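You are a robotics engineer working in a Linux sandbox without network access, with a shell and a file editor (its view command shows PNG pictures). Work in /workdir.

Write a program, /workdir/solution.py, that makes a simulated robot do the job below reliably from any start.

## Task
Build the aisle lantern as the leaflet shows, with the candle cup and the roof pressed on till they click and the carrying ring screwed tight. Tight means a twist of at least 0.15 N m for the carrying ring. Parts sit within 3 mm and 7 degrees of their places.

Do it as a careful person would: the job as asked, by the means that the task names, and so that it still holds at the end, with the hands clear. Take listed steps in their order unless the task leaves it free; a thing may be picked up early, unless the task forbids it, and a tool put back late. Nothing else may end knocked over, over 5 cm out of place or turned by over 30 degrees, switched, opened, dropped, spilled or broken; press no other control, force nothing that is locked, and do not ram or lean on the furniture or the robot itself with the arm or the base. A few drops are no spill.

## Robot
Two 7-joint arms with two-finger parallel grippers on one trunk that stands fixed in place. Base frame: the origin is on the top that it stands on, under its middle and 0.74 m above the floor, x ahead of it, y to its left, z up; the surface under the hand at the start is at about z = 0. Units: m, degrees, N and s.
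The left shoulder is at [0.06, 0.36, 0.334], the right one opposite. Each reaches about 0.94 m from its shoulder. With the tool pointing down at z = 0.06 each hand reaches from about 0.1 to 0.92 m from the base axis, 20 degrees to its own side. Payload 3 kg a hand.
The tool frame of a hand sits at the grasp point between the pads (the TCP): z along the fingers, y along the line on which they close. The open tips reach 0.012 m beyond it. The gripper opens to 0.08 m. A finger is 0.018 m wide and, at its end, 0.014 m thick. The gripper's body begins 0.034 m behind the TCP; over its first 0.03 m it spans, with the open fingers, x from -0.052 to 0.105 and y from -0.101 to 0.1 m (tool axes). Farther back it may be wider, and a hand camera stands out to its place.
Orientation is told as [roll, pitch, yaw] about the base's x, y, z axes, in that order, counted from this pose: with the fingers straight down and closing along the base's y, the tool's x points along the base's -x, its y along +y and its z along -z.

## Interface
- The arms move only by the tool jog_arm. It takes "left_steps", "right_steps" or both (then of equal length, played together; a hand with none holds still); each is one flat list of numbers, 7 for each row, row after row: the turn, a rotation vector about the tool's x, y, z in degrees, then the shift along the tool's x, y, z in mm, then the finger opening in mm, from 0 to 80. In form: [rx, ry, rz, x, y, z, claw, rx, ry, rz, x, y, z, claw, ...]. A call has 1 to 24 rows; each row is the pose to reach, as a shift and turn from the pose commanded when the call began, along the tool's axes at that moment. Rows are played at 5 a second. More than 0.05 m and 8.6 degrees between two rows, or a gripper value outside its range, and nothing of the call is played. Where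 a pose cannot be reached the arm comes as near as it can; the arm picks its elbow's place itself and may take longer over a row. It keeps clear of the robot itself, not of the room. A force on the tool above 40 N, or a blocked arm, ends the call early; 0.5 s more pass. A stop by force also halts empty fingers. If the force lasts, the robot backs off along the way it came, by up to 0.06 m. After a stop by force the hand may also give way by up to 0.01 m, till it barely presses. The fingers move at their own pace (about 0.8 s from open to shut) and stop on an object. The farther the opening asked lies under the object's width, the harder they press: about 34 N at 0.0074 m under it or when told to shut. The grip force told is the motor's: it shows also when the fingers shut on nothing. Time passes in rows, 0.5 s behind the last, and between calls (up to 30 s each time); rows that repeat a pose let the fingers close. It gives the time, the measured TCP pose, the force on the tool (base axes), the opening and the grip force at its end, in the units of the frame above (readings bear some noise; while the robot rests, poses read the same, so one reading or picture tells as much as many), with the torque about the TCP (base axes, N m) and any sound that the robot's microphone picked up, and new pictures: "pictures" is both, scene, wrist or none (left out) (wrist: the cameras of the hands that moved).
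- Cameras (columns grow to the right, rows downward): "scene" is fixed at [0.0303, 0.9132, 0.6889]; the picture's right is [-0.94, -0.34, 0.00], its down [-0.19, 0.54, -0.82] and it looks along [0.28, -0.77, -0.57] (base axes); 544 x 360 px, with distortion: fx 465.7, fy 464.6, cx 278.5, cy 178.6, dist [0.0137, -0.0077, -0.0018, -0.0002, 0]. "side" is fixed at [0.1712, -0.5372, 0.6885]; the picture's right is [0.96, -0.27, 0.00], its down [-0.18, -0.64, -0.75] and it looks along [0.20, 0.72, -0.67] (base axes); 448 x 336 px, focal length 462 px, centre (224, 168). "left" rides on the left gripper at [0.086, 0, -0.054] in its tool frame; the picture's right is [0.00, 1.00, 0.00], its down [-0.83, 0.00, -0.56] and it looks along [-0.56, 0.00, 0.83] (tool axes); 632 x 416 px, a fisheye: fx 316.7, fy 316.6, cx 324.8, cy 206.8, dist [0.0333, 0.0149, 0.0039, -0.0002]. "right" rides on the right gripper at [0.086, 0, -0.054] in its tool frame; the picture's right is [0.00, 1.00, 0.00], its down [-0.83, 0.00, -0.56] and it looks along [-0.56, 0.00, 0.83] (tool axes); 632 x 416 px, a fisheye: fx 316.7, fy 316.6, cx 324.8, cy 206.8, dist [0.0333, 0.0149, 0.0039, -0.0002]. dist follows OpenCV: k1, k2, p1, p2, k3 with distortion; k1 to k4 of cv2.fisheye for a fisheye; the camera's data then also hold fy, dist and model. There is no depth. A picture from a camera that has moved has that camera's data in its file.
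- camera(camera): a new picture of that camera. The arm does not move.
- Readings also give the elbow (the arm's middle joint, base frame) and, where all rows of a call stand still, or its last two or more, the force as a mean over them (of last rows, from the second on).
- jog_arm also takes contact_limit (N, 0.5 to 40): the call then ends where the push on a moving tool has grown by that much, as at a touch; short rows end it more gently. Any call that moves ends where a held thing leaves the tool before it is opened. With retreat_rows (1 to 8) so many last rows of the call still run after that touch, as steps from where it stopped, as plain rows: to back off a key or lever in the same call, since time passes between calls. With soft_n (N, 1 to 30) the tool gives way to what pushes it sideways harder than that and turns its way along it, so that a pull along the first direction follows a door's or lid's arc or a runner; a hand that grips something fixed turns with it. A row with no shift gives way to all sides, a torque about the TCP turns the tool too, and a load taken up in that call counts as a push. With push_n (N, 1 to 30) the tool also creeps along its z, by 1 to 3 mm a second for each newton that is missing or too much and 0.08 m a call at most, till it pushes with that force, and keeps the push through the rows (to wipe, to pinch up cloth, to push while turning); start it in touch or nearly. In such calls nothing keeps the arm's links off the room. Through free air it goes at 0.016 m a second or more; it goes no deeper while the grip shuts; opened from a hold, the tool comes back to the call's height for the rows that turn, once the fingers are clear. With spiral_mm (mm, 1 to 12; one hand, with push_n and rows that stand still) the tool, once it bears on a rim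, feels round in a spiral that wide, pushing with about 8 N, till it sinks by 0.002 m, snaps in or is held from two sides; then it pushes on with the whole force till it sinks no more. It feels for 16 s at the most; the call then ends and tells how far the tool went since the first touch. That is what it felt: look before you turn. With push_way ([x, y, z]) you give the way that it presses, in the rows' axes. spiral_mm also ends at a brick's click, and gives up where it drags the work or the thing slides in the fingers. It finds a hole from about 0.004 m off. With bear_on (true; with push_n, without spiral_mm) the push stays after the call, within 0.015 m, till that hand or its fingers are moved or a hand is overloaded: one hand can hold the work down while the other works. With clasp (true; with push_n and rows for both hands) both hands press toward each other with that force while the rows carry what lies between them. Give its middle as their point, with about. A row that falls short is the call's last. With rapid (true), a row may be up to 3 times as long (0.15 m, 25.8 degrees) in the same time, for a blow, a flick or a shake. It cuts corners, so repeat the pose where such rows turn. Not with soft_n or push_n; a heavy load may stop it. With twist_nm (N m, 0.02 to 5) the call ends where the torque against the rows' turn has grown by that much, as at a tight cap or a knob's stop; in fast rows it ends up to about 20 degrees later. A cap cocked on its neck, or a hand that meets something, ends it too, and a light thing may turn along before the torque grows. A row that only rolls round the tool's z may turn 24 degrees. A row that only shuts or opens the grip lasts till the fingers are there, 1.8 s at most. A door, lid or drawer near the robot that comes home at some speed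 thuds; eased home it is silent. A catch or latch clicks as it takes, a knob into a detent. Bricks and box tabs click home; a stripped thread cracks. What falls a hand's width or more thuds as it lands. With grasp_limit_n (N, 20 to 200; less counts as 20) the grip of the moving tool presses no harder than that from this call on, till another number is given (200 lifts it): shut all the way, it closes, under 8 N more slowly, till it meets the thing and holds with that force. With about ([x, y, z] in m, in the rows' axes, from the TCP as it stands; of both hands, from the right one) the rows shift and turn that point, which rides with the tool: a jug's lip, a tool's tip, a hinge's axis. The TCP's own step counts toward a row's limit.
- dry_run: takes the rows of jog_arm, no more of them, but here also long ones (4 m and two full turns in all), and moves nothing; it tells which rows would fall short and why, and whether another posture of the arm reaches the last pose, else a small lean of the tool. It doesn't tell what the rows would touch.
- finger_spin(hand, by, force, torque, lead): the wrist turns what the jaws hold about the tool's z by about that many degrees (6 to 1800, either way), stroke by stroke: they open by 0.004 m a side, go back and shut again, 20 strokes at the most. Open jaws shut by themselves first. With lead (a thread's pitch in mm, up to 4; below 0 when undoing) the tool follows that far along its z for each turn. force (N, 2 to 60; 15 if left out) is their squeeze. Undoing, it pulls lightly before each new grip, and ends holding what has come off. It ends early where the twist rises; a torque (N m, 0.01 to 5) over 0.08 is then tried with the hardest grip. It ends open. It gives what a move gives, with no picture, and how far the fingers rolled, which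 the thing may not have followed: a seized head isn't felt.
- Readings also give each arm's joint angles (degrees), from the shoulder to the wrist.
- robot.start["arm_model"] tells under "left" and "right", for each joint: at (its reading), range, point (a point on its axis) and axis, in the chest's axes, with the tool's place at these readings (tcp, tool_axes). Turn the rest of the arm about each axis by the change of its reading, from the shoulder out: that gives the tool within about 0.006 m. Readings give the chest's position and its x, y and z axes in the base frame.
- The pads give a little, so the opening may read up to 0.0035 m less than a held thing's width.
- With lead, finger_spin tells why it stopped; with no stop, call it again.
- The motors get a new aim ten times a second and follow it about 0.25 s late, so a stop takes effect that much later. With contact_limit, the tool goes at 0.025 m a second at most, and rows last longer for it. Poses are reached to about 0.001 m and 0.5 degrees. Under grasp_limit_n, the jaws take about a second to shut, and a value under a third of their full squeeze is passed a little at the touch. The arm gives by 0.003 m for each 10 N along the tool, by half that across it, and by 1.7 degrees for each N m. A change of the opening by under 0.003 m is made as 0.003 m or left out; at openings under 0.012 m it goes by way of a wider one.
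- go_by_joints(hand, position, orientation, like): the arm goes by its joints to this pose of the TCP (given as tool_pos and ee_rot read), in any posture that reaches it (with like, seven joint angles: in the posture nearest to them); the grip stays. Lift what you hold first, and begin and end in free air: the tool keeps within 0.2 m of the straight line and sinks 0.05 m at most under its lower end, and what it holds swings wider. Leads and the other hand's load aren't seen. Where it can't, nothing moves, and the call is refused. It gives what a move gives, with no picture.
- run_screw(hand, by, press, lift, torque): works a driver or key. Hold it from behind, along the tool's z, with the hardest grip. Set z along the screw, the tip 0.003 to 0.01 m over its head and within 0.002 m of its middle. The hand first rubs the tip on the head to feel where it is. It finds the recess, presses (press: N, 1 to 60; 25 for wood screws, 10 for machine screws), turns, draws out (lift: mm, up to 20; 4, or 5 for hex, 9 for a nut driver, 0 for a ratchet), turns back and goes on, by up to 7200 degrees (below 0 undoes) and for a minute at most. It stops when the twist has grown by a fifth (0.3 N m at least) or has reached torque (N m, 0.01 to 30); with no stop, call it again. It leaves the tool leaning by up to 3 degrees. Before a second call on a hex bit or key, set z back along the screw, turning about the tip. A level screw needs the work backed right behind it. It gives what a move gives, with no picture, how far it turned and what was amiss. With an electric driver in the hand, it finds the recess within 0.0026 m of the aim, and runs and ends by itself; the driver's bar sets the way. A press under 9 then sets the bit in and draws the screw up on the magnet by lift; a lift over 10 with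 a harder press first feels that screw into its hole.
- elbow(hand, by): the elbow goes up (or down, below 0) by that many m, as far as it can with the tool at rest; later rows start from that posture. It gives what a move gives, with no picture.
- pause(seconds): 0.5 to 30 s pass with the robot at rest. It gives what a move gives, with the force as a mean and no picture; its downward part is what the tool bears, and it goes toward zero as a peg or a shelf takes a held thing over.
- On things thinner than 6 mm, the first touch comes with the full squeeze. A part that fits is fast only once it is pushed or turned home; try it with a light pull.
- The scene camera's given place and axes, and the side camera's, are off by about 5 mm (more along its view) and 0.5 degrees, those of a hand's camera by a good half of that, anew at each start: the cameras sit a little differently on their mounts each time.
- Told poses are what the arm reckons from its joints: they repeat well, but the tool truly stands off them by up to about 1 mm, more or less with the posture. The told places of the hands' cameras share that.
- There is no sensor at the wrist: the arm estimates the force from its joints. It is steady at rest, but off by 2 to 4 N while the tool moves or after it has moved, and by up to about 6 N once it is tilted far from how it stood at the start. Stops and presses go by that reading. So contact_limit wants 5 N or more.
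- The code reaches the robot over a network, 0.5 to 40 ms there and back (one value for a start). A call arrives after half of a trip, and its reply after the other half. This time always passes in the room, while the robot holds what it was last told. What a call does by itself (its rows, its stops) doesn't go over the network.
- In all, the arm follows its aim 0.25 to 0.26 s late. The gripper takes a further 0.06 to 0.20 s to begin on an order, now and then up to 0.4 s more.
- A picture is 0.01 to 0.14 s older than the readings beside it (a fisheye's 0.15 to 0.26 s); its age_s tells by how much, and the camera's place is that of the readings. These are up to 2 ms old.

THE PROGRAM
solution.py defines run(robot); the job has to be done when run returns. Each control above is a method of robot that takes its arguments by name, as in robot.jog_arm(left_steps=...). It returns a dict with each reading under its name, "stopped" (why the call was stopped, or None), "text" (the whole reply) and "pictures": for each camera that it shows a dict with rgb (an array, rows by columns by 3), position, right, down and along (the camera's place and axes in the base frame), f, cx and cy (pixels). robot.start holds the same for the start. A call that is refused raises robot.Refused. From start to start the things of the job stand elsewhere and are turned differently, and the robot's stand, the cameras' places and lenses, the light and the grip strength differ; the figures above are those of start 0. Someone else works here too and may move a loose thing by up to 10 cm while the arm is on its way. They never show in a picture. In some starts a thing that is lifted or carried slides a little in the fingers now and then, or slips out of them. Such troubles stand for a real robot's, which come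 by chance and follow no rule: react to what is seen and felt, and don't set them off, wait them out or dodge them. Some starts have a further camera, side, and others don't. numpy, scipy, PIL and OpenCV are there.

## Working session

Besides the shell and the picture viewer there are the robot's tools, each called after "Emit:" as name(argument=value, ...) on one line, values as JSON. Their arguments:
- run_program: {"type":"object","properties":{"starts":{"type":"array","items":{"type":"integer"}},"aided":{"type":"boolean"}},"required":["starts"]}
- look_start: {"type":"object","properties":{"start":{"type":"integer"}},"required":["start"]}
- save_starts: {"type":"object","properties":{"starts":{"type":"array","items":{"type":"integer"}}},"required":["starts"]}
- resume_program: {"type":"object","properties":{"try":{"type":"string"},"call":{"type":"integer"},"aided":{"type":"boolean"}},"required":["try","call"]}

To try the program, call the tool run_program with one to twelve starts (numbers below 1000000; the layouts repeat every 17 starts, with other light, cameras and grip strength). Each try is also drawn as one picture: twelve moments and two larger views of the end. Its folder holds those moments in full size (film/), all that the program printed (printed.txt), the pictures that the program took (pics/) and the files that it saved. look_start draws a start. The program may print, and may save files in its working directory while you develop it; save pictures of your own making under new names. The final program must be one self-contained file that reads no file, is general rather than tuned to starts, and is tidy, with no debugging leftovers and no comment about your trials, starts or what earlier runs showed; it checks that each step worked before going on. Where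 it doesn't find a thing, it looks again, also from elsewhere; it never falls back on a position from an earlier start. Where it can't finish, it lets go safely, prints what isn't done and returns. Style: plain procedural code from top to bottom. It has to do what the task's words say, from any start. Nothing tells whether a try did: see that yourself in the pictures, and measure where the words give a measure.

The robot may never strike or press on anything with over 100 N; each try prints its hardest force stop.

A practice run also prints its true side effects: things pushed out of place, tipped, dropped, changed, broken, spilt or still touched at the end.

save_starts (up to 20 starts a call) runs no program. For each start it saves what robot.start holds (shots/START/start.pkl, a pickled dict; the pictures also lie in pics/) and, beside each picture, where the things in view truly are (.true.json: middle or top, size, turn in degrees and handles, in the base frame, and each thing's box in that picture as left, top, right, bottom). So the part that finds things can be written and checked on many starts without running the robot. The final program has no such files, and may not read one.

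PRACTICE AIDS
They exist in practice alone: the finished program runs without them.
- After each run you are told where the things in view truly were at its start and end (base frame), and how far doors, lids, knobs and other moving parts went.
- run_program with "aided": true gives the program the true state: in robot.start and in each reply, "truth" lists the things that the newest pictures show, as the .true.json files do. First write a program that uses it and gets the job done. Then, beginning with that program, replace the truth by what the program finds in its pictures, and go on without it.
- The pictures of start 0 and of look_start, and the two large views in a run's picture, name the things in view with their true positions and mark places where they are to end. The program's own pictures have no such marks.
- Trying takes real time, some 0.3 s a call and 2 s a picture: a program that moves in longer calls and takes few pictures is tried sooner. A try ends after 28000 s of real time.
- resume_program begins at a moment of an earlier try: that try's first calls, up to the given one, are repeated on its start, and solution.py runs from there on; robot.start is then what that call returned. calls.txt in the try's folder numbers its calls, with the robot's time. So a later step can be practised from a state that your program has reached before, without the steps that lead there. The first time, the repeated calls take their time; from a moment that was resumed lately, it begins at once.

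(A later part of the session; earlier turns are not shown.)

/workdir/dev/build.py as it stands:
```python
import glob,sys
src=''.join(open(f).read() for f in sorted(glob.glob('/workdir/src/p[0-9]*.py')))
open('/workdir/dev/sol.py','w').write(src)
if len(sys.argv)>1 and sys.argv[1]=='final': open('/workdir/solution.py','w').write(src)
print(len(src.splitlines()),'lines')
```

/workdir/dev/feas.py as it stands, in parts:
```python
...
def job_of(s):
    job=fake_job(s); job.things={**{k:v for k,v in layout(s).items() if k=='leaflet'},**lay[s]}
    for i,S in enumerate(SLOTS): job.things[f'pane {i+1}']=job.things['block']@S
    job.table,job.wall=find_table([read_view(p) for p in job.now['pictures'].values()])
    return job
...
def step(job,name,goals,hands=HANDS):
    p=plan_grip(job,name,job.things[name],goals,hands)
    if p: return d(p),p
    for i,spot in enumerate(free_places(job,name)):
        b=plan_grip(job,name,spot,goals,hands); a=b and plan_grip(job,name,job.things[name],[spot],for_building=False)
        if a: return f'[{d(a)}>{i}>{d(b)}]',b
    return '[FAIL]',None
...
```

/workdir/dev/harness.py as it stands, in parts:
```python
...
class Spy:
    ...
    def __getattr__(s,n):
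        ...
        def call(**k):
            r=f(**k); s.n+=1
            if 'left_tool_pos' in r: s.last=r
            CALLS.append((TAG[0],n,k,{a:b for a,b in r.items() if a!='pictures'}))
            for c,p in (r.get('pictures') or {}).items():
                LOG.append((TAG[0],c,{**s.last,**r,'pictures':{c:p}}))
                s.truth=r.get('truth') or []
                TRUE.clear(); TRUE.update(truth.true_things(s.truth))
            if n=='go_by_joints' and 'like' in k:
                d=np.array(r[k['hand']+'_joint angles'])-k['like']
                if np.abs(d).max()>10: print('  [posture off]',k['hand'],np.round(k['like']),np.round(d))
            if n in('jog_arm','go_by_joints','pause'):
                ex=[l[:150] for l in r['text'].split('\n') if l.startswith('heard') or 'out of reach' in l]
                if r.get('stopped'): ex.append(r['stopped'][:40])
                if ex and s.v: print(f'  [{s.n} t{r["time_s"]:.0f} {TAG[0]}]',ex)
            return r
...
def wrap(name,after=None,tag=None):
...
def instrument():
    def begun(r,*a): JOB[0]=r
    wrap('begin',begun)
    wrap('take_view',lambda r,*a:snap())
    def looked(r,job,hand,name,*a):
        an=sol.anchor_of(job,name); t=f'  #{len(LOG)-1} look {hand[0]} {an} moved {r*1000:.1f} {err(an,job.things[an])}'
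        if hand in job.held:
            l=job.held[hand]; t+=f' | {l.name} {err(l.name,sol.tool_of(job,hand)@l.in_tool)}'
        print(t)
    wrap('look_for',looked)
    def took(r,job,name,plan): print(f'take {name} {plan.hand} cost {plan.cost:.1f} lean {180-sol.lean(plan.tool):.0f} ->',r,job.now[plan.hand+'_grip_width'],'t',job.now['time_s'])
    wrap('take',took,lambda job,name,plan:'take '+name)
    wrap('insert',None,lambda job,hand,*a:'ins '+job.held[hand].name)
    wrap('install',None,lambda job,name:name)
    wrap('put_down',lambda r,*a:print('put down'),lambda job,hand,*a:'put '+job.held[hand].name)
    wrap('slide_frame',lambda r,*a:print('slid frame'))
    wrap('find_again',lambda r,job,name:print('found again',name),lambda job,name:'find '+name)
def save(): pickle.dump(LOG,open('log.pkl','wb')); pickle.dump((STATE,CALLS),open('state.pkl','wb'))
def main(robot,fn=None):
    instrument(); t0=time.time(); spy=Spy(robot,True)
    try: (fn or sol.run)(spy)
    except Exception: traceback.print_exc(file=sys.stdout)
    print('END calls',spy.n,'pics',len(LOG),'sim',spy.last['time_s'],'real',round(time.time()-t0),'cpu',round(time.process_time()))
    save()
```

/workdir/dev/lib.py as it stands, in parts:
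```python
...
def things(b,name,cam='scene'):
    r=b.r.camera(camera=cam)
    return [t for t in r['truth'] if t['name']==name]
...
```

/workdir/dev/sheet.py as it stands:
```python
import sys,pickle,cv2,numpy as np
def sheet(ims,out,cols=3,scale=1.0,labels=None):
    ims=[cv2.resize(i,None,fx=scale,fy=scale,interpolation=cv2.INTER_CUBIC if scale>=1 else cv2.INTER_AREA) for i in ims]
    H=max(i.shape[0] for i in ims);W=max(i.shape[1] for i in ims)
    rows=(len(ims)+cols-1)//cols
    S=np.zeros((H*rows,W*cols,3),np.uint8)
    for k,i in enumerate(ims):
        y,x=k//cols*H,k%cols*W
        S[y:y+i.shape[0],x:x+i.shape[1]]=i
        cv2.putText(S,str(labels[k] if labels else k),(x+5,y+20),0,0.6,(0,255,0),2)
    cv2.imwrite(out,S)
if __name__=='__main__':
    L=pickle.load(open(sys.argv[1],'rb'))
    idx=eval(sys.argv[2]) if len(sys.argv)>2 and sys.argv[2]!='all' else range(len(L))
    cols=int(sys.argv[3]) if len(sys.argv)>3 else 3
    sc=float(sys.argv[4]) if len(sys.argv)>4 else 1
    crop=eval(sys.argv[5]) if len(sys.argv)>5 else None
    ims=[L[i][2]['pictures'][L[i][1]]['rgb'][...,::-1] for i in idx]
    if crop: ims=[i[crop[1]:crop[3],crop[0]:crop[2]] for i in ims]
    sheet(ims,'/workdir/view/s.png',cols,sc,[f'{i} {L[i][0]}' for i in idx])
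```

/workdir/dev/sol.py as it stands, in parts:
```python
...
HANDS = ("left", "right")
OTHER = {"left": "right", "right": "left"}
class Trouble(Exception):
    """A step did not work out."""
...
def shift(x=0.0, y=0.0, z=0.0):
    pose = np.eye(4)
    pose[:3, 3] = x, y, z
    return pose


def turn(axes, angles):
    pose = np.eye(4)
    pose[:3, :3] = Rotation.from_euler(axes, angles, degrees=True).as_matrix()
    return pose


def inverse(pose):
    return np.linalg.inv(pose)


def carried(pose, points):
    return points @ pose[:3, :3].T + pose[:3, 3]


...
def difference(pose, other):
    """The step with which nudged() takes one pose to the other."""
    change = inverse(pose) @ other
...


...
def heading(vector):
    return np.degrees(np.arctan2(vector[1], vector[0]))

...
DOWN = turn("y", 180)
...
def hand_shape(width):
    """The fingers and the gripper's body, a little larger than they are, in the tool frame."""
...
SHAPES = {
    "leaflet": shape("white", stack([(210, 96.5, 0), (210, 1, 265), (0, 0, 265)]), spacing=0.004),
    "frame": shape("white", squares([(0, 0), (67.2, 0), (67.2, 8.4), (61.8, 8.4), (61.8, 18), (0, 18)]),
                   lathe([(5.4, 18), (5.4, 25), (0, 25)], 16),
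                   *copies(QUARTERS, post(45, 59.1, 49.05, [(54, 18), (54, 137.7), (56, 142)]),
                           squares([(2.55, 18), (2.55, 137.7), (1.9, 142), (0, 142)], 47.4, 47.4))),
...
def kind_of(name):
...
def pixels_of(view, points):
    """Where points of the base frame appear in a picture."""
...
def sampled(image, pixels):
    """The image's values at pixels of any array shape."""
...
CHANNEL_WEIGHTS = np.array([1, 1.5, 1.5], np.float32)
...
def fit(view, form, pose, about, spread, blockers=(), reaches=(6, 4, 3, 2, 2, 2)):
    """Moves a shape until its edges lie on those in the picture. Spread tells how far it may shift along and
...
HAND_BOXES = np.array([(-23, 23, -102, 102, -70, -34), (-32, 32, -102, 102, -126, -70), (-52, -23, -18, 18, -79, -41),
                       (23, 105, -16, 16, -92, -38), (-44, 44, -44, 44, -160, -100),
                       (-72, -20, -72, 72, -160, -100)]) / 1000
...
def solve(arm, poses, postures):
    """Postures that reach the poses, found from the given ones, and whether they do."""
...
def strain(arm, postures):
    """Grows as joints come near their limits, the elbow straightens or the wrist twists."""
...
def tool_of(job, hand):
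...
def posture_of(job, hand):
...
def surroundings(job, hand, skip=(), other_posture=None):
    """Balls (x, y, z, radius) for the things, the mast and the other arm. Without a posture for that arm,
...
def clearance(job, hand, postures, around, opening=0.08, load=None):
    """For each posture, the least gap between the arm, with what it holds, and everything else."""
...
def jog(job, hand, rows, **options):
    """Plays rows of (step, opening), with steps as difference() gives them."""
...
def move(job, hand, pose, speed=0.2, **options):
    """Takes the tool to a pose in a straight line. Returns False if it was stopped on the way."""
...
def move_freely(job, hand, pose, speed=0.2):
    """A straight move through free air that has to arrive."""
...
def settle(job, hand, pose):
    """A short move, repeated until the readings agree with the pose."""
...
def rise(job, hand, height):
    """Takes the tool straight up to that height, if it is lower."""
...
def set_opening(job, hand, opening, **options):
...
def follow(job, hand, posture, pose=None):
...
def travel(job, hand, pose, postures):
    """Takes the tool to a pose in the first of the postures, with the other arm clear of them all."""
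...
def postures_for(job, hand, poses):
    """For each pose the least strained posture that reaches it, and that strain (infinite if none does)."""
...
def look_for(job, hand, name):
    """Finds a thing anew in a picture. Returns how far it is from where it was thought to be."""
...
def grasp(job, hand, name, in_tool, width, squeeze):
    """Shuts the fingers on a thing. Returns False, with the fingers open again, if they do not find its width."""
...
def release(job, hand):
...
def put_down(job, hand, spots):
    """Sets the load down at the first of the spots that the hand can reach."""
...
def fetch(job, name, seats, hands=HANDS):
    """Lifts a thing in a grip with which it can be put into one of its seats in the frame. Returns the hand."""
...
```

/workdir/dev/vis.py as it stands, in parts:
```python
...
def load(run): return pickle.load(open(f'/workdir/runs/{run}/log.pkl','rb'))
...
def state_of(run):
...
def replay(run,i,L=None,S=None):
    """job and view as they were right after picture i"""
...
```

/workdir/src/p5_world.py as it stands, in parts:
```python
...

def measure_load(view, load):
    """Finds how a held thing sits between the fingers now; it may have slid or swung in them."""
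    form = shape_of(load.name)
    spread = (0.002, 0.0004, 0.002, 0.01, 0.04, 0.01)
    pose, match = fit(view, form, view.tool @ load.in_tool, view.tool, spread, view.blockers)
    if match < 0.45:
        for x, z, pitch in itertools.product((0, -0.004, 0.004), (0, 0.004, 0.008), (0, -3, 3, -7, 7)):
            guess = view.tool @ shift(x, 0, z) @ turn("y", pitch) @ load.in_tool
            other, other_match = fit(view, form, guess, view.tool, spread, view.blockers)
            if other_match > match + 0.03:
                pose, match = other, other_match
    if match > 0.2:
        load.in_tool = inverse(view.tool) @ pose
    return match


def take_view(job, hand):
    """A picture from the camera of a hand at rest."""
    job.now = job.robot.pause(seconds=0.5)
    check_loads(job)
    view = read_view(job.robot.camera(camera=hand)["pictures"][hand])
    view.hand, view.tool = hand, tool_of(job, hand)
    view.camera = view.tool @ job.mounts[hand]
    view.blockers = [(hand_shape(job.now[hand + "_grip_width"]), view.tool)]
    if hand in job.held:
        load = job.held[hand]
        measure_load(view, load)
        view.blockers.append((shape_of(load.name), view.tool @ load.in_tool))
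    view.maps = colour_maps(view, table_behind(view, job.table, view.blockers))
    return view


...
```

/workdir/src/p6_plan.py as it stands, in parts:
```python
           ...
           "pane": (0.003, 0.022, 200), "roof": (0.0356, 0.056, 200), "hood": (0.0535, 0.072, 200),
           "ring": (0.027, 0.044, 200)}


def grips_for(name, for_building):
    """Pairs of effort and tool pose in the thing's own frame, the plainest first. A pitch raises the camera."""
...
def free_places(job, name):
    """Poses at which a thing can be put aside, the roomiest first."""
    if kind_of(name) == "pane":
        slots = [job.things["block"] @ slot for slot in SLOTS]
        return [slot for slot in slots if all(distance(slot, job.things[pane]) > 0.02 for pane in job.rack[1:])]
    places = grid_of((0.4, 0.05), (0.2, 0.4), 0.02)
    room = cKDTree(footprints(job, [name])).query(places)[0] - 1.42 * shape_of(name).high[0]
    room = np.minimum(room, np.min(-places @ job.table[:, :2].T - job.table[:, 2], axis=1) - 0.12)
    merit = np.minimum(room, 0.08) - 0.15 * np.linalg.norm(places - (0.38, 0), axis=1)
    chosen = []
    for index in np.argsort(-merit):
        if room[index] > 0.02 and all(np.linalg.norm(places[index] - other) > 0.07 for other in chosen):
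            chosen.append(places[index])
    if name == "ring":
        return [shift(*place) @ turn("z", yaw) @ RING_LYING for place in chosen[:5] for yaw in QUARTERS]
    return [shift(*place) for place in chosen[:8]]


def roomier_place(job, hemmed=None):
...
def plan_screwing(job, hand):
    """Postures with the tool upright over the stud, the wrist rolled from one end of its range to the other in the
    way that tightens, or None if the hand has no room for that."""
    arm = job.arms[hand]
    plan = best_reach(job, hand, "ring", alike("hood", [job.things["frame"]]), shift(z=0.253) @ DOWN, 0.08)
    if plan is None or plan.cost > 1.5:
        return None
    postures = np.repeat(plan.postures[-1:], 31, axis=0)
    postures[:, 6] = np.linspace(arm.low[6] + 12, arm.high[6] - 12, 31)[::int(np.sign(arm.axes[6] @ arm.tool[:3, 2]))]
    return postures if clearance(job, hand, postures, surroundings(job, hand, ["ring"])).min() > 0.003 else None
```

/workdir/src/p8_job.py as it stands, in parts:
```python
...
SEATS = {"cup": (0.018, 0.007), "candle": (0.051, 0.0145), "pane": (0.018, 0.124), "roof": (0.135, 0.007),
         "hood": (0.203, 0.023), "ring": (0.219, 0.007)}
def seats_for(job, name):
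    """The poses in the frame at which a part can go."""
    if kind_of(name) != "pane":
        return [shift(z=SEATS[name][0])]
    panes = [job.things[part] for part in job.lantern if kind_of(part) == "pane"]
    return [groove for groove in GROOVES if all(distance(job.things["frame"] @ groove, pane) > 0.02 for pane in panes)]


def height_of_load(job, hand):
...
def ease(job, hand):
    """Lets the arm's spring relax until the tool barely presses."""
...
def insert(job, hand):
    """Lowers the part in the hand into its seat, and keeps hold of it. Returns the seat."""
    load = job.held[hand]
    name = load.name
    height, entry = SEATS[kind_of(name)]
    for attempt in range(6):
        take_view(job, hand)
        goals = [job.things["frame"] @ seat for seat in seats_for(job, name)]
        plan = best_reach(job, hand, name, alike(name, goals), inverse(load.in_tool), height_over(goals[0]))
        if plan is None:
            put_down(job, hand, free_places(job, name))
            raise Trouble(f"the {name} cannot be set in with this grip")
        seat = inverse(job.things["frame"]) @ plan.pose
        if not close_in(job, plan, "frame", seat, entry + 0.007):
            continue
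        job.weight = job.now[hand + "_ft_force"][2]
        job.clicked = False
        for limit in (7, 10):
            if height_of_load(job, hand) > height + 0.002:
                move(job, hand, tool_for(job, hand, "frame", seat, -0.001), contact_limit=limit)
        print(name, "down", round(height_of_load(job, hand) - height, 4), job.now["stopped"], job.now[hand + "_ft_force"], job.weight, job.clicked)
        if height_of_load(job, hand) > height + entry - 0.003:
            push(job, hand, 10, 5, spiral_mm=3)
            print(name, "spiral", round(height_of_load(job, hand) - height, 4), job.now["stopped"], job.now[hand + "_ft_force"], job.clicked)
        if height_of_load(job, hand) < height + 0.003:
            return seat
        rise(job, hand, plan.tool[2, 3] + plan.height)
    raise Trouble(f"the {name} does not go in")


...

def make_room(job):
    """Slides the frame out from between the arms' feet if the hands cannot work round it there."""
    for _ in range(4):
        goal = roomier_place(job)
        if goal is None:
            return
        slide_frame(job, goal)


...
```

```bash
cd /workdir/dev; python3 - <<'E'
from vis import *
ims=[];lab=[]
for run,idx in (('008_start11',(2,3,4,7,11,15)),('021_start8',(22,23,24,27))):
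    L=load(run)
    for i in idx:
        im=L[i][2]['pictures'][L[i][1]]['rgb'][60:290,295:345,::-1]
        ims.append(np.ascontiguousarray(im)); lab.append(i)
sheet(ims,'../view/s.png',10,3,lab)
E
cat ../runs/008_start11/printed.txt | cut -c1-200 | head -40
```

```text
gripped t 66.6 pos [0.4472, -0.0306, 0.1217] rot [0.1, -0.2, -2.1] F [-0.4, 3.4, -0.2] T [-0.14, 0.01, 0.04] w 0.0029 g 29.8 stop  | stops so far: 1, the hardest at 40 N
lifted t 68.3 pos [0.4474, -0.0314, 0.2905] rot [-0.1, -0.2, -2.1] F [0.6, 3.6, -1.2] T [-0.29, 0.09, -0.07] w 0.0029 g 29.9 stop  | stops so far: 1, the hardest at 40 N
    panes [0.165, 0.013, 0.211] 88.0 0 [0.149, 0.272]
    panes [0.445, -0.075, 0.07] -2.0 2 [0.008, 0.131]
    panes [0.443, -0.127, 0.07] -2.0 2 [0.008, 0.131]
    panes [0.441, -0.171, 0.07] -2.0 2 [0.008, 0.131]
move right [0.1645 0.0138 0.125 ] err 0.0068 stopped stopped in row 14 (right hand): the force on the tool changed by as much as was asked; the | stops so far: 1, the hardest at 40 N
touch t 79.2 pos [0.1635, 0.0149, 0.1316] rot [0.1, -0.1, 88.0] F [-1.4, 2.3, -1.5] T [-0.19, -0.23, 0.08] w 0.0029 g 30.2 stop stopped in row 14 (right hand): the force on the tool changed by as much
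    panes [0.163, 0.015, 0.08] 88.0 0 [0.018, 0.141]
    panes [0.445, -0.075, 0.07] -2.0 2 [0.008, 0.131]
    panes [0.443, -0.127, 0.07] -2.0 2 [0.008, 0.131]
    panes [0.441, -0.171, 0.07] -2.0 2 [0.008, 0.131]
    lantern frame [0.215, 0.012, 0.072] 88.0 0 [0.0, 0.143]
    panes [0.163, 0.014, 0.08] 88.0 0 [0.018, 0.141]
    panes [0.445, -0.075, 0.07] -2.0 2 [0.008, 0.131]
    panes [0.443, -0.127, 0.07] -2.0 2 [0.008, 0.131]
    panes [0.441, -0.171, 0.07] -2.0 2 [0.008, 0.131]
gripped t 88.6 pos [0.4455, -0.0756, 0.1222] rot [-0.3, 0.0, -1.8] F [-1.4, 1.2, -0.4] T [-0.48, -0.18, 0.0] w 0.0029 g 29.9 stop  | stops so far: 1, the hardest at 40 N
lifted t 90.3 pos [0.4449, -0.075, 0.2904] rot [0.0, 0.0, -1.6] F [0.0, 3.3, -0.6] T [-0.2, -0.12, -0.03] w 0.0029 g 29.8 stop  | stops so far: 1, the hardest at 40 N
    panes [0.163, 0.014, 0.08] 88.0 0 [0.018, 0.141]
    panes [0.216, 0.062, 0.21] -2.0 0 [0.148, 0.272]
    panes [0.443, -0.127, 0.07] -2.0 2 [0.008, 0.131]
    panes [0.441, -0.171, 0.07] -2.0 2 [0.008, 0.131]
move right [0.2168 0.0625 0.125 ] err 0.0074 stopped stopped in row 14 (right hand): the force on the tool changed by as much as was asked; the | stops so far: 1, the hardest at 40 N
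touch t 100.1 pos [0.2172, 0.0637, 0.1323] rot [0.0, 0.0, -2.2] F [-0.8, 2.0, 1.0] T [-0.11, -0.44, -0.02] w 0.0029 g 29.7 stop stopped in row 14 (right hand): the force on the tool changed by as much
    panes [0.163, 0.014, 0.08] 88.0 0 [0.018, 0.141]
    panes [0.217, 0.064, 0.08] -2.0 0 [0.018, 0.141]
    panes [0.443, -0.127, 0.07] -2.0 2 [0.008, 0.131]
    panes [0.441, -0.171, 0.07] -2.0 2 [0.008, 0.131]
    lantern frame [0.215, 0.012, 0.072] 88.0 0 [0.0, 0.143]
    panes [0.163, 0.014, 0.08] 88.0 0 [0.018, 0.141]
    panes [0.217, 0.064, 0.08] -2.0 0 [0.018, 0.141]
    panes [0.443, -0.127, 0.07] -2.0 2 [0.008, 0.131]
    panes [0.441, -0.171, 0.07] -2.0 2 [0.008, 0.131]
gripped t 108.7 pos [0.4435, -0.1269, 0.1221] rot [0.1, 0.1, -2.1] F [-0.9, 4.4, -0.3] T [-0.12, -0.17, 0.02] w 0.0029 g 30.3 stop  | stops so far: 1, the hardest at 40 N
lifted t 110.4 pos [0.4427, -0.1275, 0.2899] rot [-0.2, 0.1, -2.0] F [-0.5, 3.4, -1.7] T [-0.18, -0.19, -0.1] w 0.0029 g 30.2 stop  | stops so far: 1, the hardest at 40 N
    panes [0.163, 0.014, 0.08] 88.0 0 [0.018, 0.141]
    panes [0.217, 0.064, 0.08] -2.0 0 [0.018, 0.141]
    panes [0.265, 0.01, 0.21] 88.0 0 [0.149, 0.272]
    panes [0.441, -0.174, 0.07] -2.0 0 [0.008, 0.131]
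```

View /workdir/view/s.png

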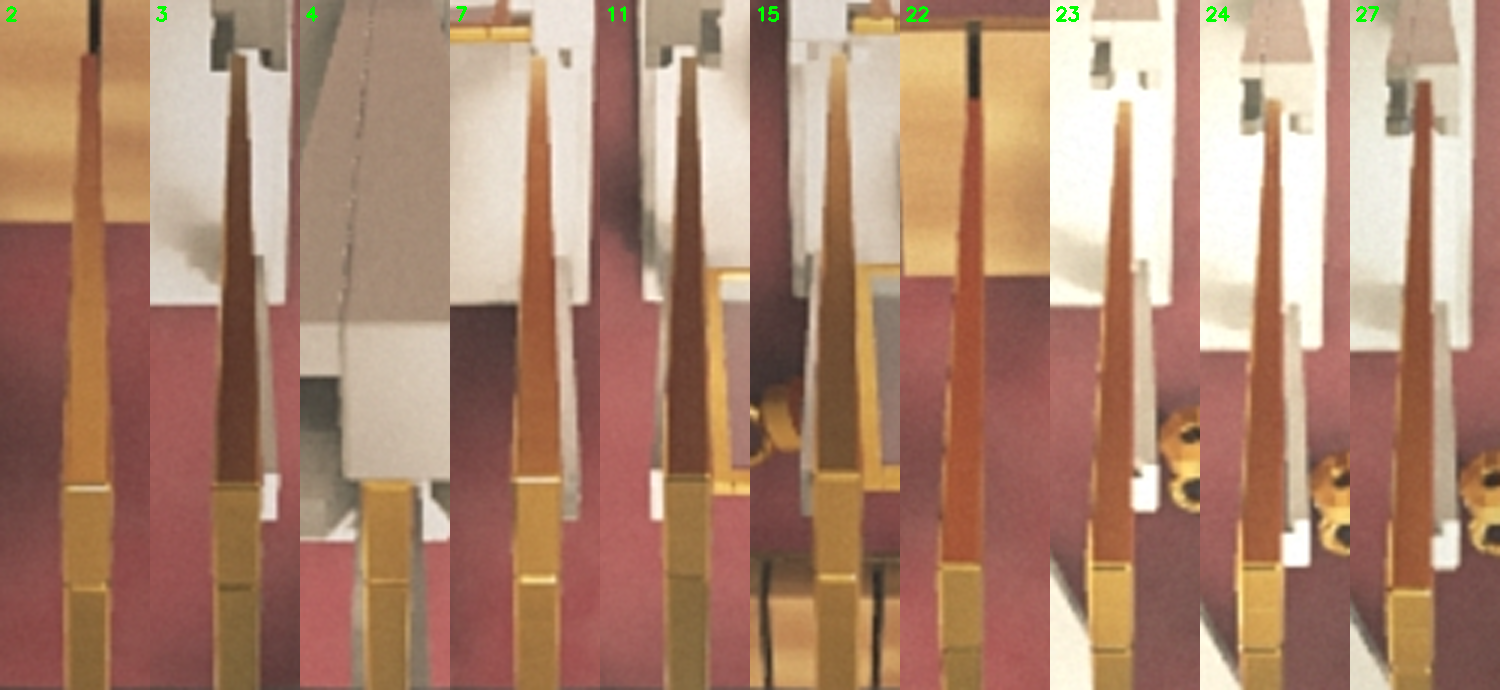

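```bash
cd /workdir; python3 - <<'E'
p='/workdir/src/p5_world.py'; s=open(p).read()
s=s.replace('''def take_view(job, hand):''','''def measure_pane(view, load):
    """A held pane shows only its edge, so it is the two ends of that edge which tell how it sits."""
    pose = fit(view, SHAPES["pane"], view.tool @ load.in_tool, view.tool, (1e-6, 0.0005, 1e-6, 0.005, 1e-6, 0.005),
               view.blockers)[0]
    side = np.sign(carried(inverse(pose), view.camera[:3, 3])[0])
    ends = np.array([(0.0485, 0, 0), (0.0485, 0, 0.123), (0.0415, 0, 0.123)]) * [side, 1, 1]
    marks = pixels_of(view, carried(pose, ends))
    rows = np.arange(marks[0, 1] - 40, marks[2, 1] + 40, 0.1)
    line = np.column_stack([np.polyval(np.polyfit(marks[:, 1], marks[:, 0], 1), rows), rows])
    before, after = (sampled(view.lab, line + (0, offset)) for offset in (-1, 1))
    beyond = sampled(view.lab, line - (0, 3))
    pale = np.hypot(beyond[:, 1], beyond[:, 2]) < 0.2 * (beyond[:, 0] + 16)
    change = np.linalg.norm((after - before) * CHANNEL_WEIGHTS, axis=1)
    paired = np.minimum(change, 2 * np.interp(rows + marks[2, 1] - marks[1, 1], rows, ndimage.maximum_filter(change, 60)))
    merits = np.array([(after - before)[:, 1:] @ (0.5, 1) * pale, change + paired])
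    merits *= np.exp(-((rows - marks[:2, 1:]) / 25) ** 2)
    found, clear = rows[np.argmax(merits, axis=1)], merits.max(axis=1) > 5

    def moved(step):
        return shift(step[0], 0, step[1]) @ turn("y", step[2])

    def misfit(step):
        ends_seen = pixels_of(view, carried(view.tool @ moved(step) @ inverse(view.tool) @ pose, ends[:2]))
        return np.r_[(ends_seen[:, 1] - found) * clear * 2, step / (0.001, 0.001, 0.7)]

    load.in_tool = moved(least_squares(misfit, np.zeros(3), x_scale=(0.001, 0.001, 1)).x) @ inverse(view.tool) @ pose
    return marks[:2, 1], found, merits.max(axis=1)


def take_view(job, hand):''')
s=s.replace('''        measure_load(view, load)
''','''        (measure_pane if kind_of(load.name) == "pane" else measure_load)(view, load)
''')
open(p,'w').write(s)
E
cd dev; python3 build.py; python3 - <<'E'
from vis import *
run='021_start8'; L=load(run); S,C=state_of(run)
nominal=inverse(shift(z=0.114)@DOWN)
ld=SimpleNamespace(name='pane 1',in_tool=nominal)
for i in range(22,40):
    job,v,T=replay(run,i,L,S)
    r=measure_pane(v,ld); P=v.tool@ld.in_tool
    t=[t for t in L[i][2]['truth'] if 'pane' in t['name'] and t['centre'][2]>0.1][0]
    d=difference(nominal,ld.in_tool)
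    print(i,np.round(r,1).tolist(),np.round(d[:3]*1000,1),np.round(np.degrees(d[3:]),1),'err',np.round((carried(P,np.array([0,0,0.0615]))-t['centre'])*1000,1),t['tilt'])
E
```

```text
1454 lines
22 [[89.4, 242.1], [49.4, 247.0], [0.0, 38.6]] [0.1 0.4 0.5] [ 0.1  0.3 -0.5] err [-1.3 -0.1  0.1] 0
23 [[89.9, 247.0], [93.0, 246.1], [20.6, 37.9]] [1.9 0.4 0.5] [ 0.1 -0.4 -0.5] err [ 0.1  0.2 -0.2] 0
24 [[92.9, 246.1], [93.0, 247.0], [12.2, 37.9]] [1.9 0.4 0.6] [ 0.1 -0.4 -0.5] err [-0.3  0.5  0.5] 2
25 [[93.0, 247.0], [87.0, 256.0], [8.1, 33.1]] [-1.9  0.1  1.4] [-0.   1.4 -0.4] err [0.5 0.6 1. ] 6
26 [[87.2, 255.9], [87.0, 256.0], [9.7, 37.6]] [-2.  -0.   1.4] [-0.1  1.5 -0.4] err [-0.2 -0.2  0.3] 4
27 [[87.0, 256.0], [87.0, 256.0], [9.2, 33.4]] [-2.   0.   1.4] [-0.1  1.5 -0.4] err [-0.   0.2  0.5] 4
28 [[87.0, 256.0], [81.0, 262.0], [8.5, 31.4]] [-5.6  0.3  2.1] [ 0.   3.  -0.3] err [-0.  -0.7  1.5] 6
29 [[81.2, 261.9], [81.0, 262.0], [12.3, 37.5]] [-5.7  0.4  2.1] [ 0.1  3.1 -0.4] err [-0.2 -0.6  1.5] 4
30 [[81.0, 262.0], [81.0, 262.0], [9.1, 37.0]] [-5.7  0.3  2.1] [ 0.   3.1 -0.4] err [ 0.3 -0.2  1.2] 5
31 [[81.0, 262.0], [75.1, 271.1], [10.3, 42.7]] [-9.3  0.3  3.1] [ 0.   4.8 -0.4] err [-0.3 -0.6  2.1] 6
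32 [[75.2, 271.0], [75.0, 271.0], [12.0, 48.9]] [-9.4  0.5  3.1] [ 0.1  4.8 -0.4] err [ 0.  -0.5  1.5] 5
33 [[75.0, 271.0], [75.0, 271.0], [11.3, 47.1]] [-9.4  0.   3.1] [-0.1  4.8 -0.4] err [ 0.3 -1.   1.8] 5
34 [[75.0, 271.1], [70.0, 277.9], [12.5, 33.6]] [-12.4   0.3   4. ] [ 0.   6.1 -0.4] err [ 0.4 -0.5  2.1] 7
35 [[70.2, 277.9], [70.0, 277.1], [8.8, 31.8]] [-12.5  -0.1   3.9] [-0.2  6.1 -0.4] err [-0.2 -0.9  1.9] 6
36 [[70.0, 277.1], [45.0, 277.3], [1.4, 29.8]] [-12.5  -0.1   3.9] [-0.2  6.1 -0.4] err [ 0.1 -0.7  2. ] 6
37 [[70.0, 277.3], [43.0, 285.0], [1.5, 29.7]] [-12.6  -0.    4.7] [-0.2  6.6 -0.3] err [0.5 0.9 3.1] 7
38 [[70.3, 285.0], [37.0, 285.1], [0.8, 33.2]] [-12.6   0.1   4.7] [-0.1  6.6 -0.2] err [-0.3  1.   2.8] 5
39 [[70.3, 285.1], [66.0, 285.1], [8.6, 40.5]] [-14.9   0.1   4.8] [-0.1  7.3 -0.1] err [-0.5 -1.8  3. ] 4
```

```bash
cd /workdir; python3 - <<'E'
p='/workdir/src/p5_world.py'; s=open(p).read()
s=s.replace("    return marks[:2, 1], found, merits.max(axis=1)\n","")
open(p,'w').write(s)
p='/workdir/src/p6_plan.py'; s=open(p).read()
s=s.replace('shift(z=0.253) @ DOWN, 0.08)','shift(z=0.215) @ LOOP_GRIP, 0.08)')
s=s.replace('''           "ring": (0.027, 0.044, 200)}
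''','''           "ring": (0.027, 0.044, 200)}
# The grip on the ring's loop for screwing, in the ring's frame.
LOOP_GRIP = shift(z=0.047) @ DOWN
''')
s+='''

def plan_hand_over(job, giver):
    """The easiest postures for the giver to hold the ring out and for the taker to stand off from its loop."""
    taker = OTHER[giver]
    side = 1 if taker == "left" else -1
    rings = np.array([shift(x, -0.03 * side, z) @ turn("z", 90 + 90 * side + yaw) @ turn("x", tilt)
                      for x in (0.36, 0.44) for z in (0.34, 0.42) for yaw in (-25, 0, 25) for tilt in (45, 65, 85)])
    offers = rings @ inverse(job.held[giver].in_tool)
    giving, effort = postures_for(job, giver, offers)
    gaps = clearance(job, giver, giving, surroundings(job, giver))
    best = None
    for grip in (LOOP_GRIP, turn("z", 180) @ LOOP_GRIP):
        taking, costs = postures_for(job, taker, rings @ grip)
        waiting, reached = solve(job.arms[taker], rings @ grip @ shift(z=-0.12), taking)
        costs = np.where(reached, effort + np.maximum(costs, strain(job.arms[taker], waiting)), np.inf)
        for index in np.argsort(costs)[:12]:
            gap = clearance(job, taker, waiting[index, None], surroundings(job, taker, other_posture=giving[index]), 0.024)
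            cost = costs[index] + 0.01 / np.clip(min(gap[0], gaps[index]), 1e-4, 0.04)
            if cost < (best.cost if best else 5):
                best = SimpleNamespace(cost=cost, grip=grip, offer=offers[index], giving=giving[index],
                                       waiting=waiting[index])
    return best
'''
open(p,'w').write(s)
p='/workdir/src/p8_job.py'; s=open(p).read()
s=s.replace('''    if kind_of(name) != "pane":
        return [shift(z=SEATS[name][0])]
''','''    if name == "ring":
        return [shift(z=SEATS[name][0]) @ turn("z", angle) for angle in range(0, 360, 30)]
    if kind_of(name) != "pane":
        return [shift(z=SEATS[name][0])]
''')
s=s.replace('''def make_room(job):''','''def hand_over(job, giver):
    """Passes the ring to the other hand, which takes it by the loop with the nut pointing away."""
    taker = OTHER[giver]
    load = job.held[giver]
    take_view(job, giver)
    plan = plan_hand_over(job, giver)
    if plan is None:
        put_down(job, giver, free_places(job, "ring"))
        raise Trouble("the ring cannot be handed over with this grip")
    set_opening(job, taker, 0.024)
    travel(job, giver, plan.offer, plan.giving[None])
    follow(job, taker, plan.waiting)
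    take_view(job, giver)
    tool = tool_of(job, giver) @ load.in_tool @ plan.grip
    move_freely(job, taker, tool @ shift(z=-0.04))
    taken = move(job, taker, tool, contact_limit=8) and grasp(job, taker, "ring", inverse(plan.grip), 0.0055, 200)
    if taken:
        release(job, giver)
    move(job, taker, tool @ shift(z=-0.12), 0.1)
    if not taken:
        raise Trouble("the other hand missed the ring")


def screw_down(job, hand):
    """Turns the ring by half turns until it is tight."""
    roll = plan_screwing(job, hand)[:, 6]
    way = np.sign(roll[-1] - roll[0])
    turned = stops = 0
    for _ in range(16):
        ring = tool_of(job, hand) @ job.held[hand].in_tool
        job.held[hand].opening = 0.06
        release(job, hand)
        if (posture_of(job, hand)[6] - roll[0]) * way > 180:
            jog(job, hand, [(np.radians([0, 0, 0, 0, 0, -22.5 * min(row, 8)]), 0.06) for row in range(1, 10)])
        look_for(job, hand, "roof")
        foot = max(0.215, 0.219 - 0.00125 * turned / 360)
        yaw = heading(-tool_of(job, hand)[:3, 0])
        settle(job, hand, shift(*job.things["roof"][:2, 3], foot) @ turn("z", yaw) @ LOOP_GRIP)
        if not grasp(job, hand, "ring", inverse(LOOP_GRIP), 0.0055, 200):
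            raise Trouble("the fingers missed the ring's loop")
        before = tool_of(job, hand)
        t0 = job.now[hand + "_ft_torque"][2]
        stroke = min(180, (roll[-1] - posture_of(job, hand)[6]) * way)
        rows = [(np.radians([0, 0, 0, 0, 0, angle]), 0) for angle in np.linspace(0, stroke, int(stroke / 7.6) + 2)[1:]]
        stopped = jog(job, hand, rows, push_n=12, twist_nm=0.3)["stopped"]
        angle = (heading(before[:3, 0]) - heading(tool_of(job, hand)[:3, 0]) + 30) % 360 - 30
        turned += angle
        print("stroke", round(stroke), round(angle), round(turned), bool(stopped), round(tool_of(job, hand)[2, 3], 4), job.now[hand + "_ft_force"], t0, job.now[hand + "_ft_torque"])
        ease(job, hand)
        stops = stops + 1 if stopped and turned > 800 else 0
        if stops == 2:
            return
    raise Trouble("the ring does not get tight")


def fit_ring(job):
    """Fetches the ring, sets it on the stud and screws it tight."""
    givers = [OTHER[hand] for hand in HANDS if plan_screwing(job, hand) is not None]
    hand = fetch(job, "ring", [], givers)
    if job.held[hand].width > 0.015:
        hand_over(job, hand)
        hand = OTHER[hand]
    insert(job, hand)
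    ease(job, hand)
    screw_down(job, hand)
    take_view(job, hand)
    print("ring foot", height_of_load(job, hand))
    release(job, hand)
    job.lantern.append("ring")
    rise(job, hand, 0.36)


def make_room(job):''')
s+='''    fit_ring(job)
'''
s=s.replace('job.now["stopped"], job.now[hand + "_ft_force"], job.weight','job.now[hand + "_ft_force"], job.weight').replace('job.now["stopped"], job.now[hand + "_ft_force"], job.clicked','job.now[hand + "_ft_force"], job.clicked')
open(p,'w').write(s)
p='/workdir/dev/harness.py'; s=open(p).read()
s=s.replace("if r.get('stopped'): ex.append(r['stopped'][:40])","if r.get('stopped') and 'as much as was asked' not in r['stopped']: ex.append(r['stopped'][:90])")
s=s.replace("    wrap('slide_frame'","    wrap('hand_over',lambda r,*a:print('handed over'),lambda *a:'hand over'); wrap('screw_down',None,lambda *a:'screw')\n    wrap('slide_frame'")
# keep the reply short: details go to a file
s=s.replace("    instrument(); t0=time.time()","    out=sys.stdout; sys.stdout=open('trace.txt','w',buffering=1)\n    instrument(); t0=time.time()").replace("    save()\n","    save(); sys.stdout=out\n")
open(p,'w').write(s)
E
cd dev; python3 build.py; python3 - <<'E'
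from feas import *
job=job_of(8); F=job.things['frame']
job.things['roof']=F@shift(z=.135)
for giver in HANDS:
  for e,g in grips_for('ring',True):
    job.held={giver:SimpleNamespace(name='ring',in_tool=inverse(g))}
    t=time.time(); p=plan_hand_over(job,giver); 
    R=p.offer@inverse(g); T=R@p.grip
    # gap between hands
    pts=np.array([[ (b[0]+(b[1]-b[0])*u, b[2]+(b[3]-b[2])*v, b[4]+(b[5]-b[4])*w) for u in np.linspace(0,1,9) for v in np.linspace(0,1,15) for w in np.linspace(0,1,9)] for b in HAND_BOXES]).reshape(-1,3)
    A=np.vstack([pts,hand_shape(0.044).shell]); B=np.vstack([pts,hand_shape(0.024).shell])
    print(giver,round(e,1),round(p.cost,2),R[:3,3],np.round(p.giving),np.round(p.waiting),'gap',round(cKDTree(carried(p.offer,A)).query(carried(T,B))[0].min(),3),round(time.time()-t,1))
E
```

```text
1553 lines
left 0.0 0.59 [0.36 0.03 0.42] [  23.  -23.    3.  140.   66.   77. -114.] [  48.  -56.   -3.  151.   17.   43. -117.] gap 0.02 0.4
left 1.0 0.83 [0.36 0.03 0.42] [ 16. -15.   4. 145.  88.  96.  49.] [  48.  -56.   -3.  151.   17.   43. -117.] gap 0.03 0.4
left 1.5 0.91 [0.36 0.03 0.34] [  9.   4.   9. 146.  93. 108.  32.] [  47.  -56.   -1.  162.   23.   33. -124.] gap 0.034 0.2
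right 0.0 0.59 [ 0.36 -0.03  0.42] [  23.  -23.    3.  140.   66.   77. -114.] [ 48. -56.  -3. 151.  17.  43.  63.] gap 0.02 0.2
right 1.0 0.83 [ 0.36 -0.03  0.42] [ 16. -15.   4. 145.  88.  96.  50.] [ 48. -56.  -3. 151.  17.  43.  63.] gap 0.03 0.2
right 1.5 0.91 [ 0.36 -0.03  0.34] [  9.   4.   9. 146.  93. 108.  32.] [ 47. -57.  -1. 162.  23.  33.  56.] gap 0.034 0.2
```

Emit:
run_program(starts=[8,7,1,13], aided=true)

```text
start 8: the program ran to its end; ended at 631 s after 471 calls; force stops 0; side effects: lantern ring is still touched; picture: runs/022_start8/film.png
truly, at the start (base frame, m): lantern frame middle [0.288, 0.005, 0.072], turned -102.0 degrees; votive candle middle [0.503, 0.137, 0.026], turned -175.0 degrees; lantern pane middle [0.457, -0.048, 0.07], turned -2.0 degrees; lantern pane middle [0.455, -0.093, 0.07], turned -2.0 degrees; lantern pane middle [0.453, -0.144, 0.07], turned -2.0 degrees; lantern pane middle [0.451, -0.189, 0.07], turned -2.0 degrees; chimney hood middle [0.285, -0.227, 0.006], turned -51.0 degrees; candle cup middle [0.312, 0.38, 0.024], turned 56.0 degrees; lantern roof middle [0.369, 0.262, 0.046], turned -82.0 degrees; carrying ring middle [0.236, 0.163, 0.01], turned -176.0 degrees; leaflet middle [0.641, 0.372, 0.133], turned -89.0 degrees; pane block middle [0.454, -0.118, 0.016], turned -92.0 degrees
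truly, at the end (base frame, m): lantern frame middle [0.288, 0.005, 0.072], turned -102.0 degrees; votive candle middle [0.288, 0.005, 0.077], turned 158.0 degrees; lantern pane middle [0.277, -0.046, 0.08], turned -12.0 degrees; lantern pane middle [0.299, 0.055, 0.08], turned -12.0 degrees; lantern pane middle [0.339, -0.006, 0.08], turned 78.0 degrees; lantern pane middle [0.238, 0.016, 0.08], turned 78.0 degrees; chimney hood middle [0.288, 0.005, 0.209], turned -86.0 degrees; candle cup middle [0.288, 0.005, 0.042], turned -48.0 degrees; lantern roof middle [0.288, 0.005, 0.181], turned -102.0 degrees; carrying ring middle [0.356, -0.021, 0.44], turned -136.0 degrees; pane block middle [0.454, -0.118, 0.016], turned -92.0 degrees

start 7: the program ran to its end; ended at 389 s after 242 calls; force stops 0; side effects: none; picture: runs/022_start7/film.png
truly, at the start (base frame, m): lantern frame middle [0.412, 0.17, 0.072], turned 90.0 degrees; votive candle middle [0.406, 0.391, 0.026], turned -103.0 degrees; lantern pane middle [0.378, -0.005, 0.07], turned 4.0 degrees; lantern pane middle [0.381, -0.05, 0.07], turned 4.0 degrees; lantern pane middle [0.384, -0.101, 0.07], turned 4.0 degrees; lantern pane middle [0.387, -0.145, 0.07], turned 4.0 degrees; chimney hood middle [0.466, -0.244, 0.006], turned 63.0 degrees; candle cup middle [0.226, 0.107, 0.024], turned 136.0 degrees; lantern roof middle [0.267, 0.324, 0.046], turned -93.0 degrees; carrying ring middle [0.497, -0.023, 0.01], turned 74.0 degrees; leaflet middle [0.609, 0.511, 0.133], turned -78.0 degrees; pane block middle [0.383, -0.075, 0.016], turned -86.0 degrees
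truly, at the end (base frame, m): lantern frame middle [0.412, 0.17, 0.072], turned 90.0 degrees; votive candle middle [0.406, 0.391, 0.026], turned -103.0 degrees; lantern pane middle [0.378, -0.005, 0.07], turned 4.0 degrees; lantern pane middle [0.381, -0.05, 0.07], turned 4.0 degrees; lantern pane middle [0.384, -0.101, 0.07], turned 4.0 degrees; lantern pane middle [0.387, -0.145, 0.07], turned 4.0 degrees; chimney hood middle [0.466, -0.244, 0.006], turned 63.0 degrees; candle cup middle [0.412, 0.17, 0.042], turned 151.0 degrees; lantern roof middle [0.267, 0.324, 0.046], turned -93.0 degrees; carrying ring middle [0.497, -0.023, 0.01], turned 74.0 degrees; leaflet middle [0.609, 0.511, 0.133], turned -78.0 degrees

start 1: the program ran to its end; ended at 664 s after 467 calls; force stops 0; side effects: none; picture: runs/022_start1/film.png
truly, at the start (base frame, m): lantern frame middle [0.324, 0.023, 0.072], turned 5.0 degrees; votive candle middle [0.218, 0.204, 0.026], turned 6.0 degrees; lantern pane middle [0.38, -0.096, 0.07], turned 5.0 degrees; lantern pane middle [0.384, -0.14, 0.07], turned 5.0 degrees; lantern pane middle [0.388, -0.191, 0.07], turned 5.0 degrees; lantern pane middle [0.392, -0.236, 0.07], turned 5.0 degrees; chimney hood middle [0.19, -0.112, 0.006], turned 166.0 degrees; candle cup middle [0.393, 0.176, 0.024], turned 132.0 degrees; lantern roof middle [0.356, 0.386, 0.046], turned 158.0 degrees; carrying ring middle [0.49, -0.063, 0.01], turned 41.0 degrees; leaflet middle [0.618, 0.239, 0.133], turned -97.0 degrees; pane block middle [0.386, -0.166, 0.016], turned -85.0 degrees
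truly, at the end (base frame, m): lantern frame middle [0.324, 0.023, 0.072], turned 5.0 degrees; votive candle middle [0.324, 0.023, 0.077], turned 3.0 degrees; lantern pane middle [0.273, 0.019, 0.08], turned 96.0 degrees; lantern pane middle [0.376, 0.028, 0.08], turned -85.0 degrees; lantern pane middle [0.32, 0.075, 0.08], turned 5.0 degrees; lantern pane middle [0.33, -0.029, 0.08], turned 5.0 degrees; chimney hood middle [0.317, 0.207, 0.006], turned 171.0 degrees; candle cup middle [0.324, 0.023, 0.042], turned 108.0 degrees; lantern roof middle [0.324, 0.023, 0.181], turned -175.0 degrees; carrying ring middle [0.527, -0.058, 0.017], turned -124.0 degrees; pane block middle [0.386, -0.166, 0.016], turned -85.0 degrees

start 13: the program ran to its end; ended at 570 s after 414 calls; force stops 0; side effects: lantern pane is still touched; picture: runs/022_start13/film.png
truly, at the start (base frame, m): lantern frame middle [0.181, 0.104, 0.072], turned 61.0 degrees; votive candle middle [0.358, 0.43, 0.026], turned -78.0 degrees; lantern pane middle [0.344, -0.021, 0.07], turned 21.0 degrees; lantern pane middle [0.36, -0.063, 0.07], turned 21.0 degrees; lantern pane middle [0.379, -0.111, 0.07], turned 21.0 degrees; lantern pane middle [0.395, -0.152, 0.07], turned 21.0 degrees; chimney hood middle [0.346, 0.211, 0.006], turned -119.0 degrees; candle cup middle [0.45, 0.266, 0.024], turned 114.0 degrees; lantern roof middle [0.235, 0.466, 0.046], turned 10.0 degrees; carrying ring middle [0.224, -0.077, 0.01], turned -130.0 degrees; leaflet middle [0.611, 0.491, 0.133], turned -94.0 degrees; pane block middle [0.37, -0.087, 0.016], turned -69.0 degrees
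truly, at the end (base frame, m): lantern frame middle [0.208, 0.115, 0.072], turned 59.0 degrees; votive candle middle [0.208, 0.116, 0.077], turned -19.0 degrees; lantern pane middle [0.157, 0.13, 0.222], turned 59.0 degrees; lantern pane middle [0.181, 0.071, 0.08], turned -31.0 degrees; lantern pane middle [0.235, 0.159, 0.08], turned 149.0 degrees; lantern pane middle [0.253, 0.088, 0.08], turned 59.0 degrees; chimney hood middle [0.346, 0.211, 0.006], turned -119.0 degrees; candle cup middle [0.208, 0.115, 0.042], turned 159.0 degrees; lantern roof middle [0.235, 0.466, 0.046], turned 10.0 degrees; carrying ring middle [0.224, -0.077, 0.01], turned -130.0 degrees; pane block middle [0.37, -0.087, 0.016], turned -69.0 degrees
```

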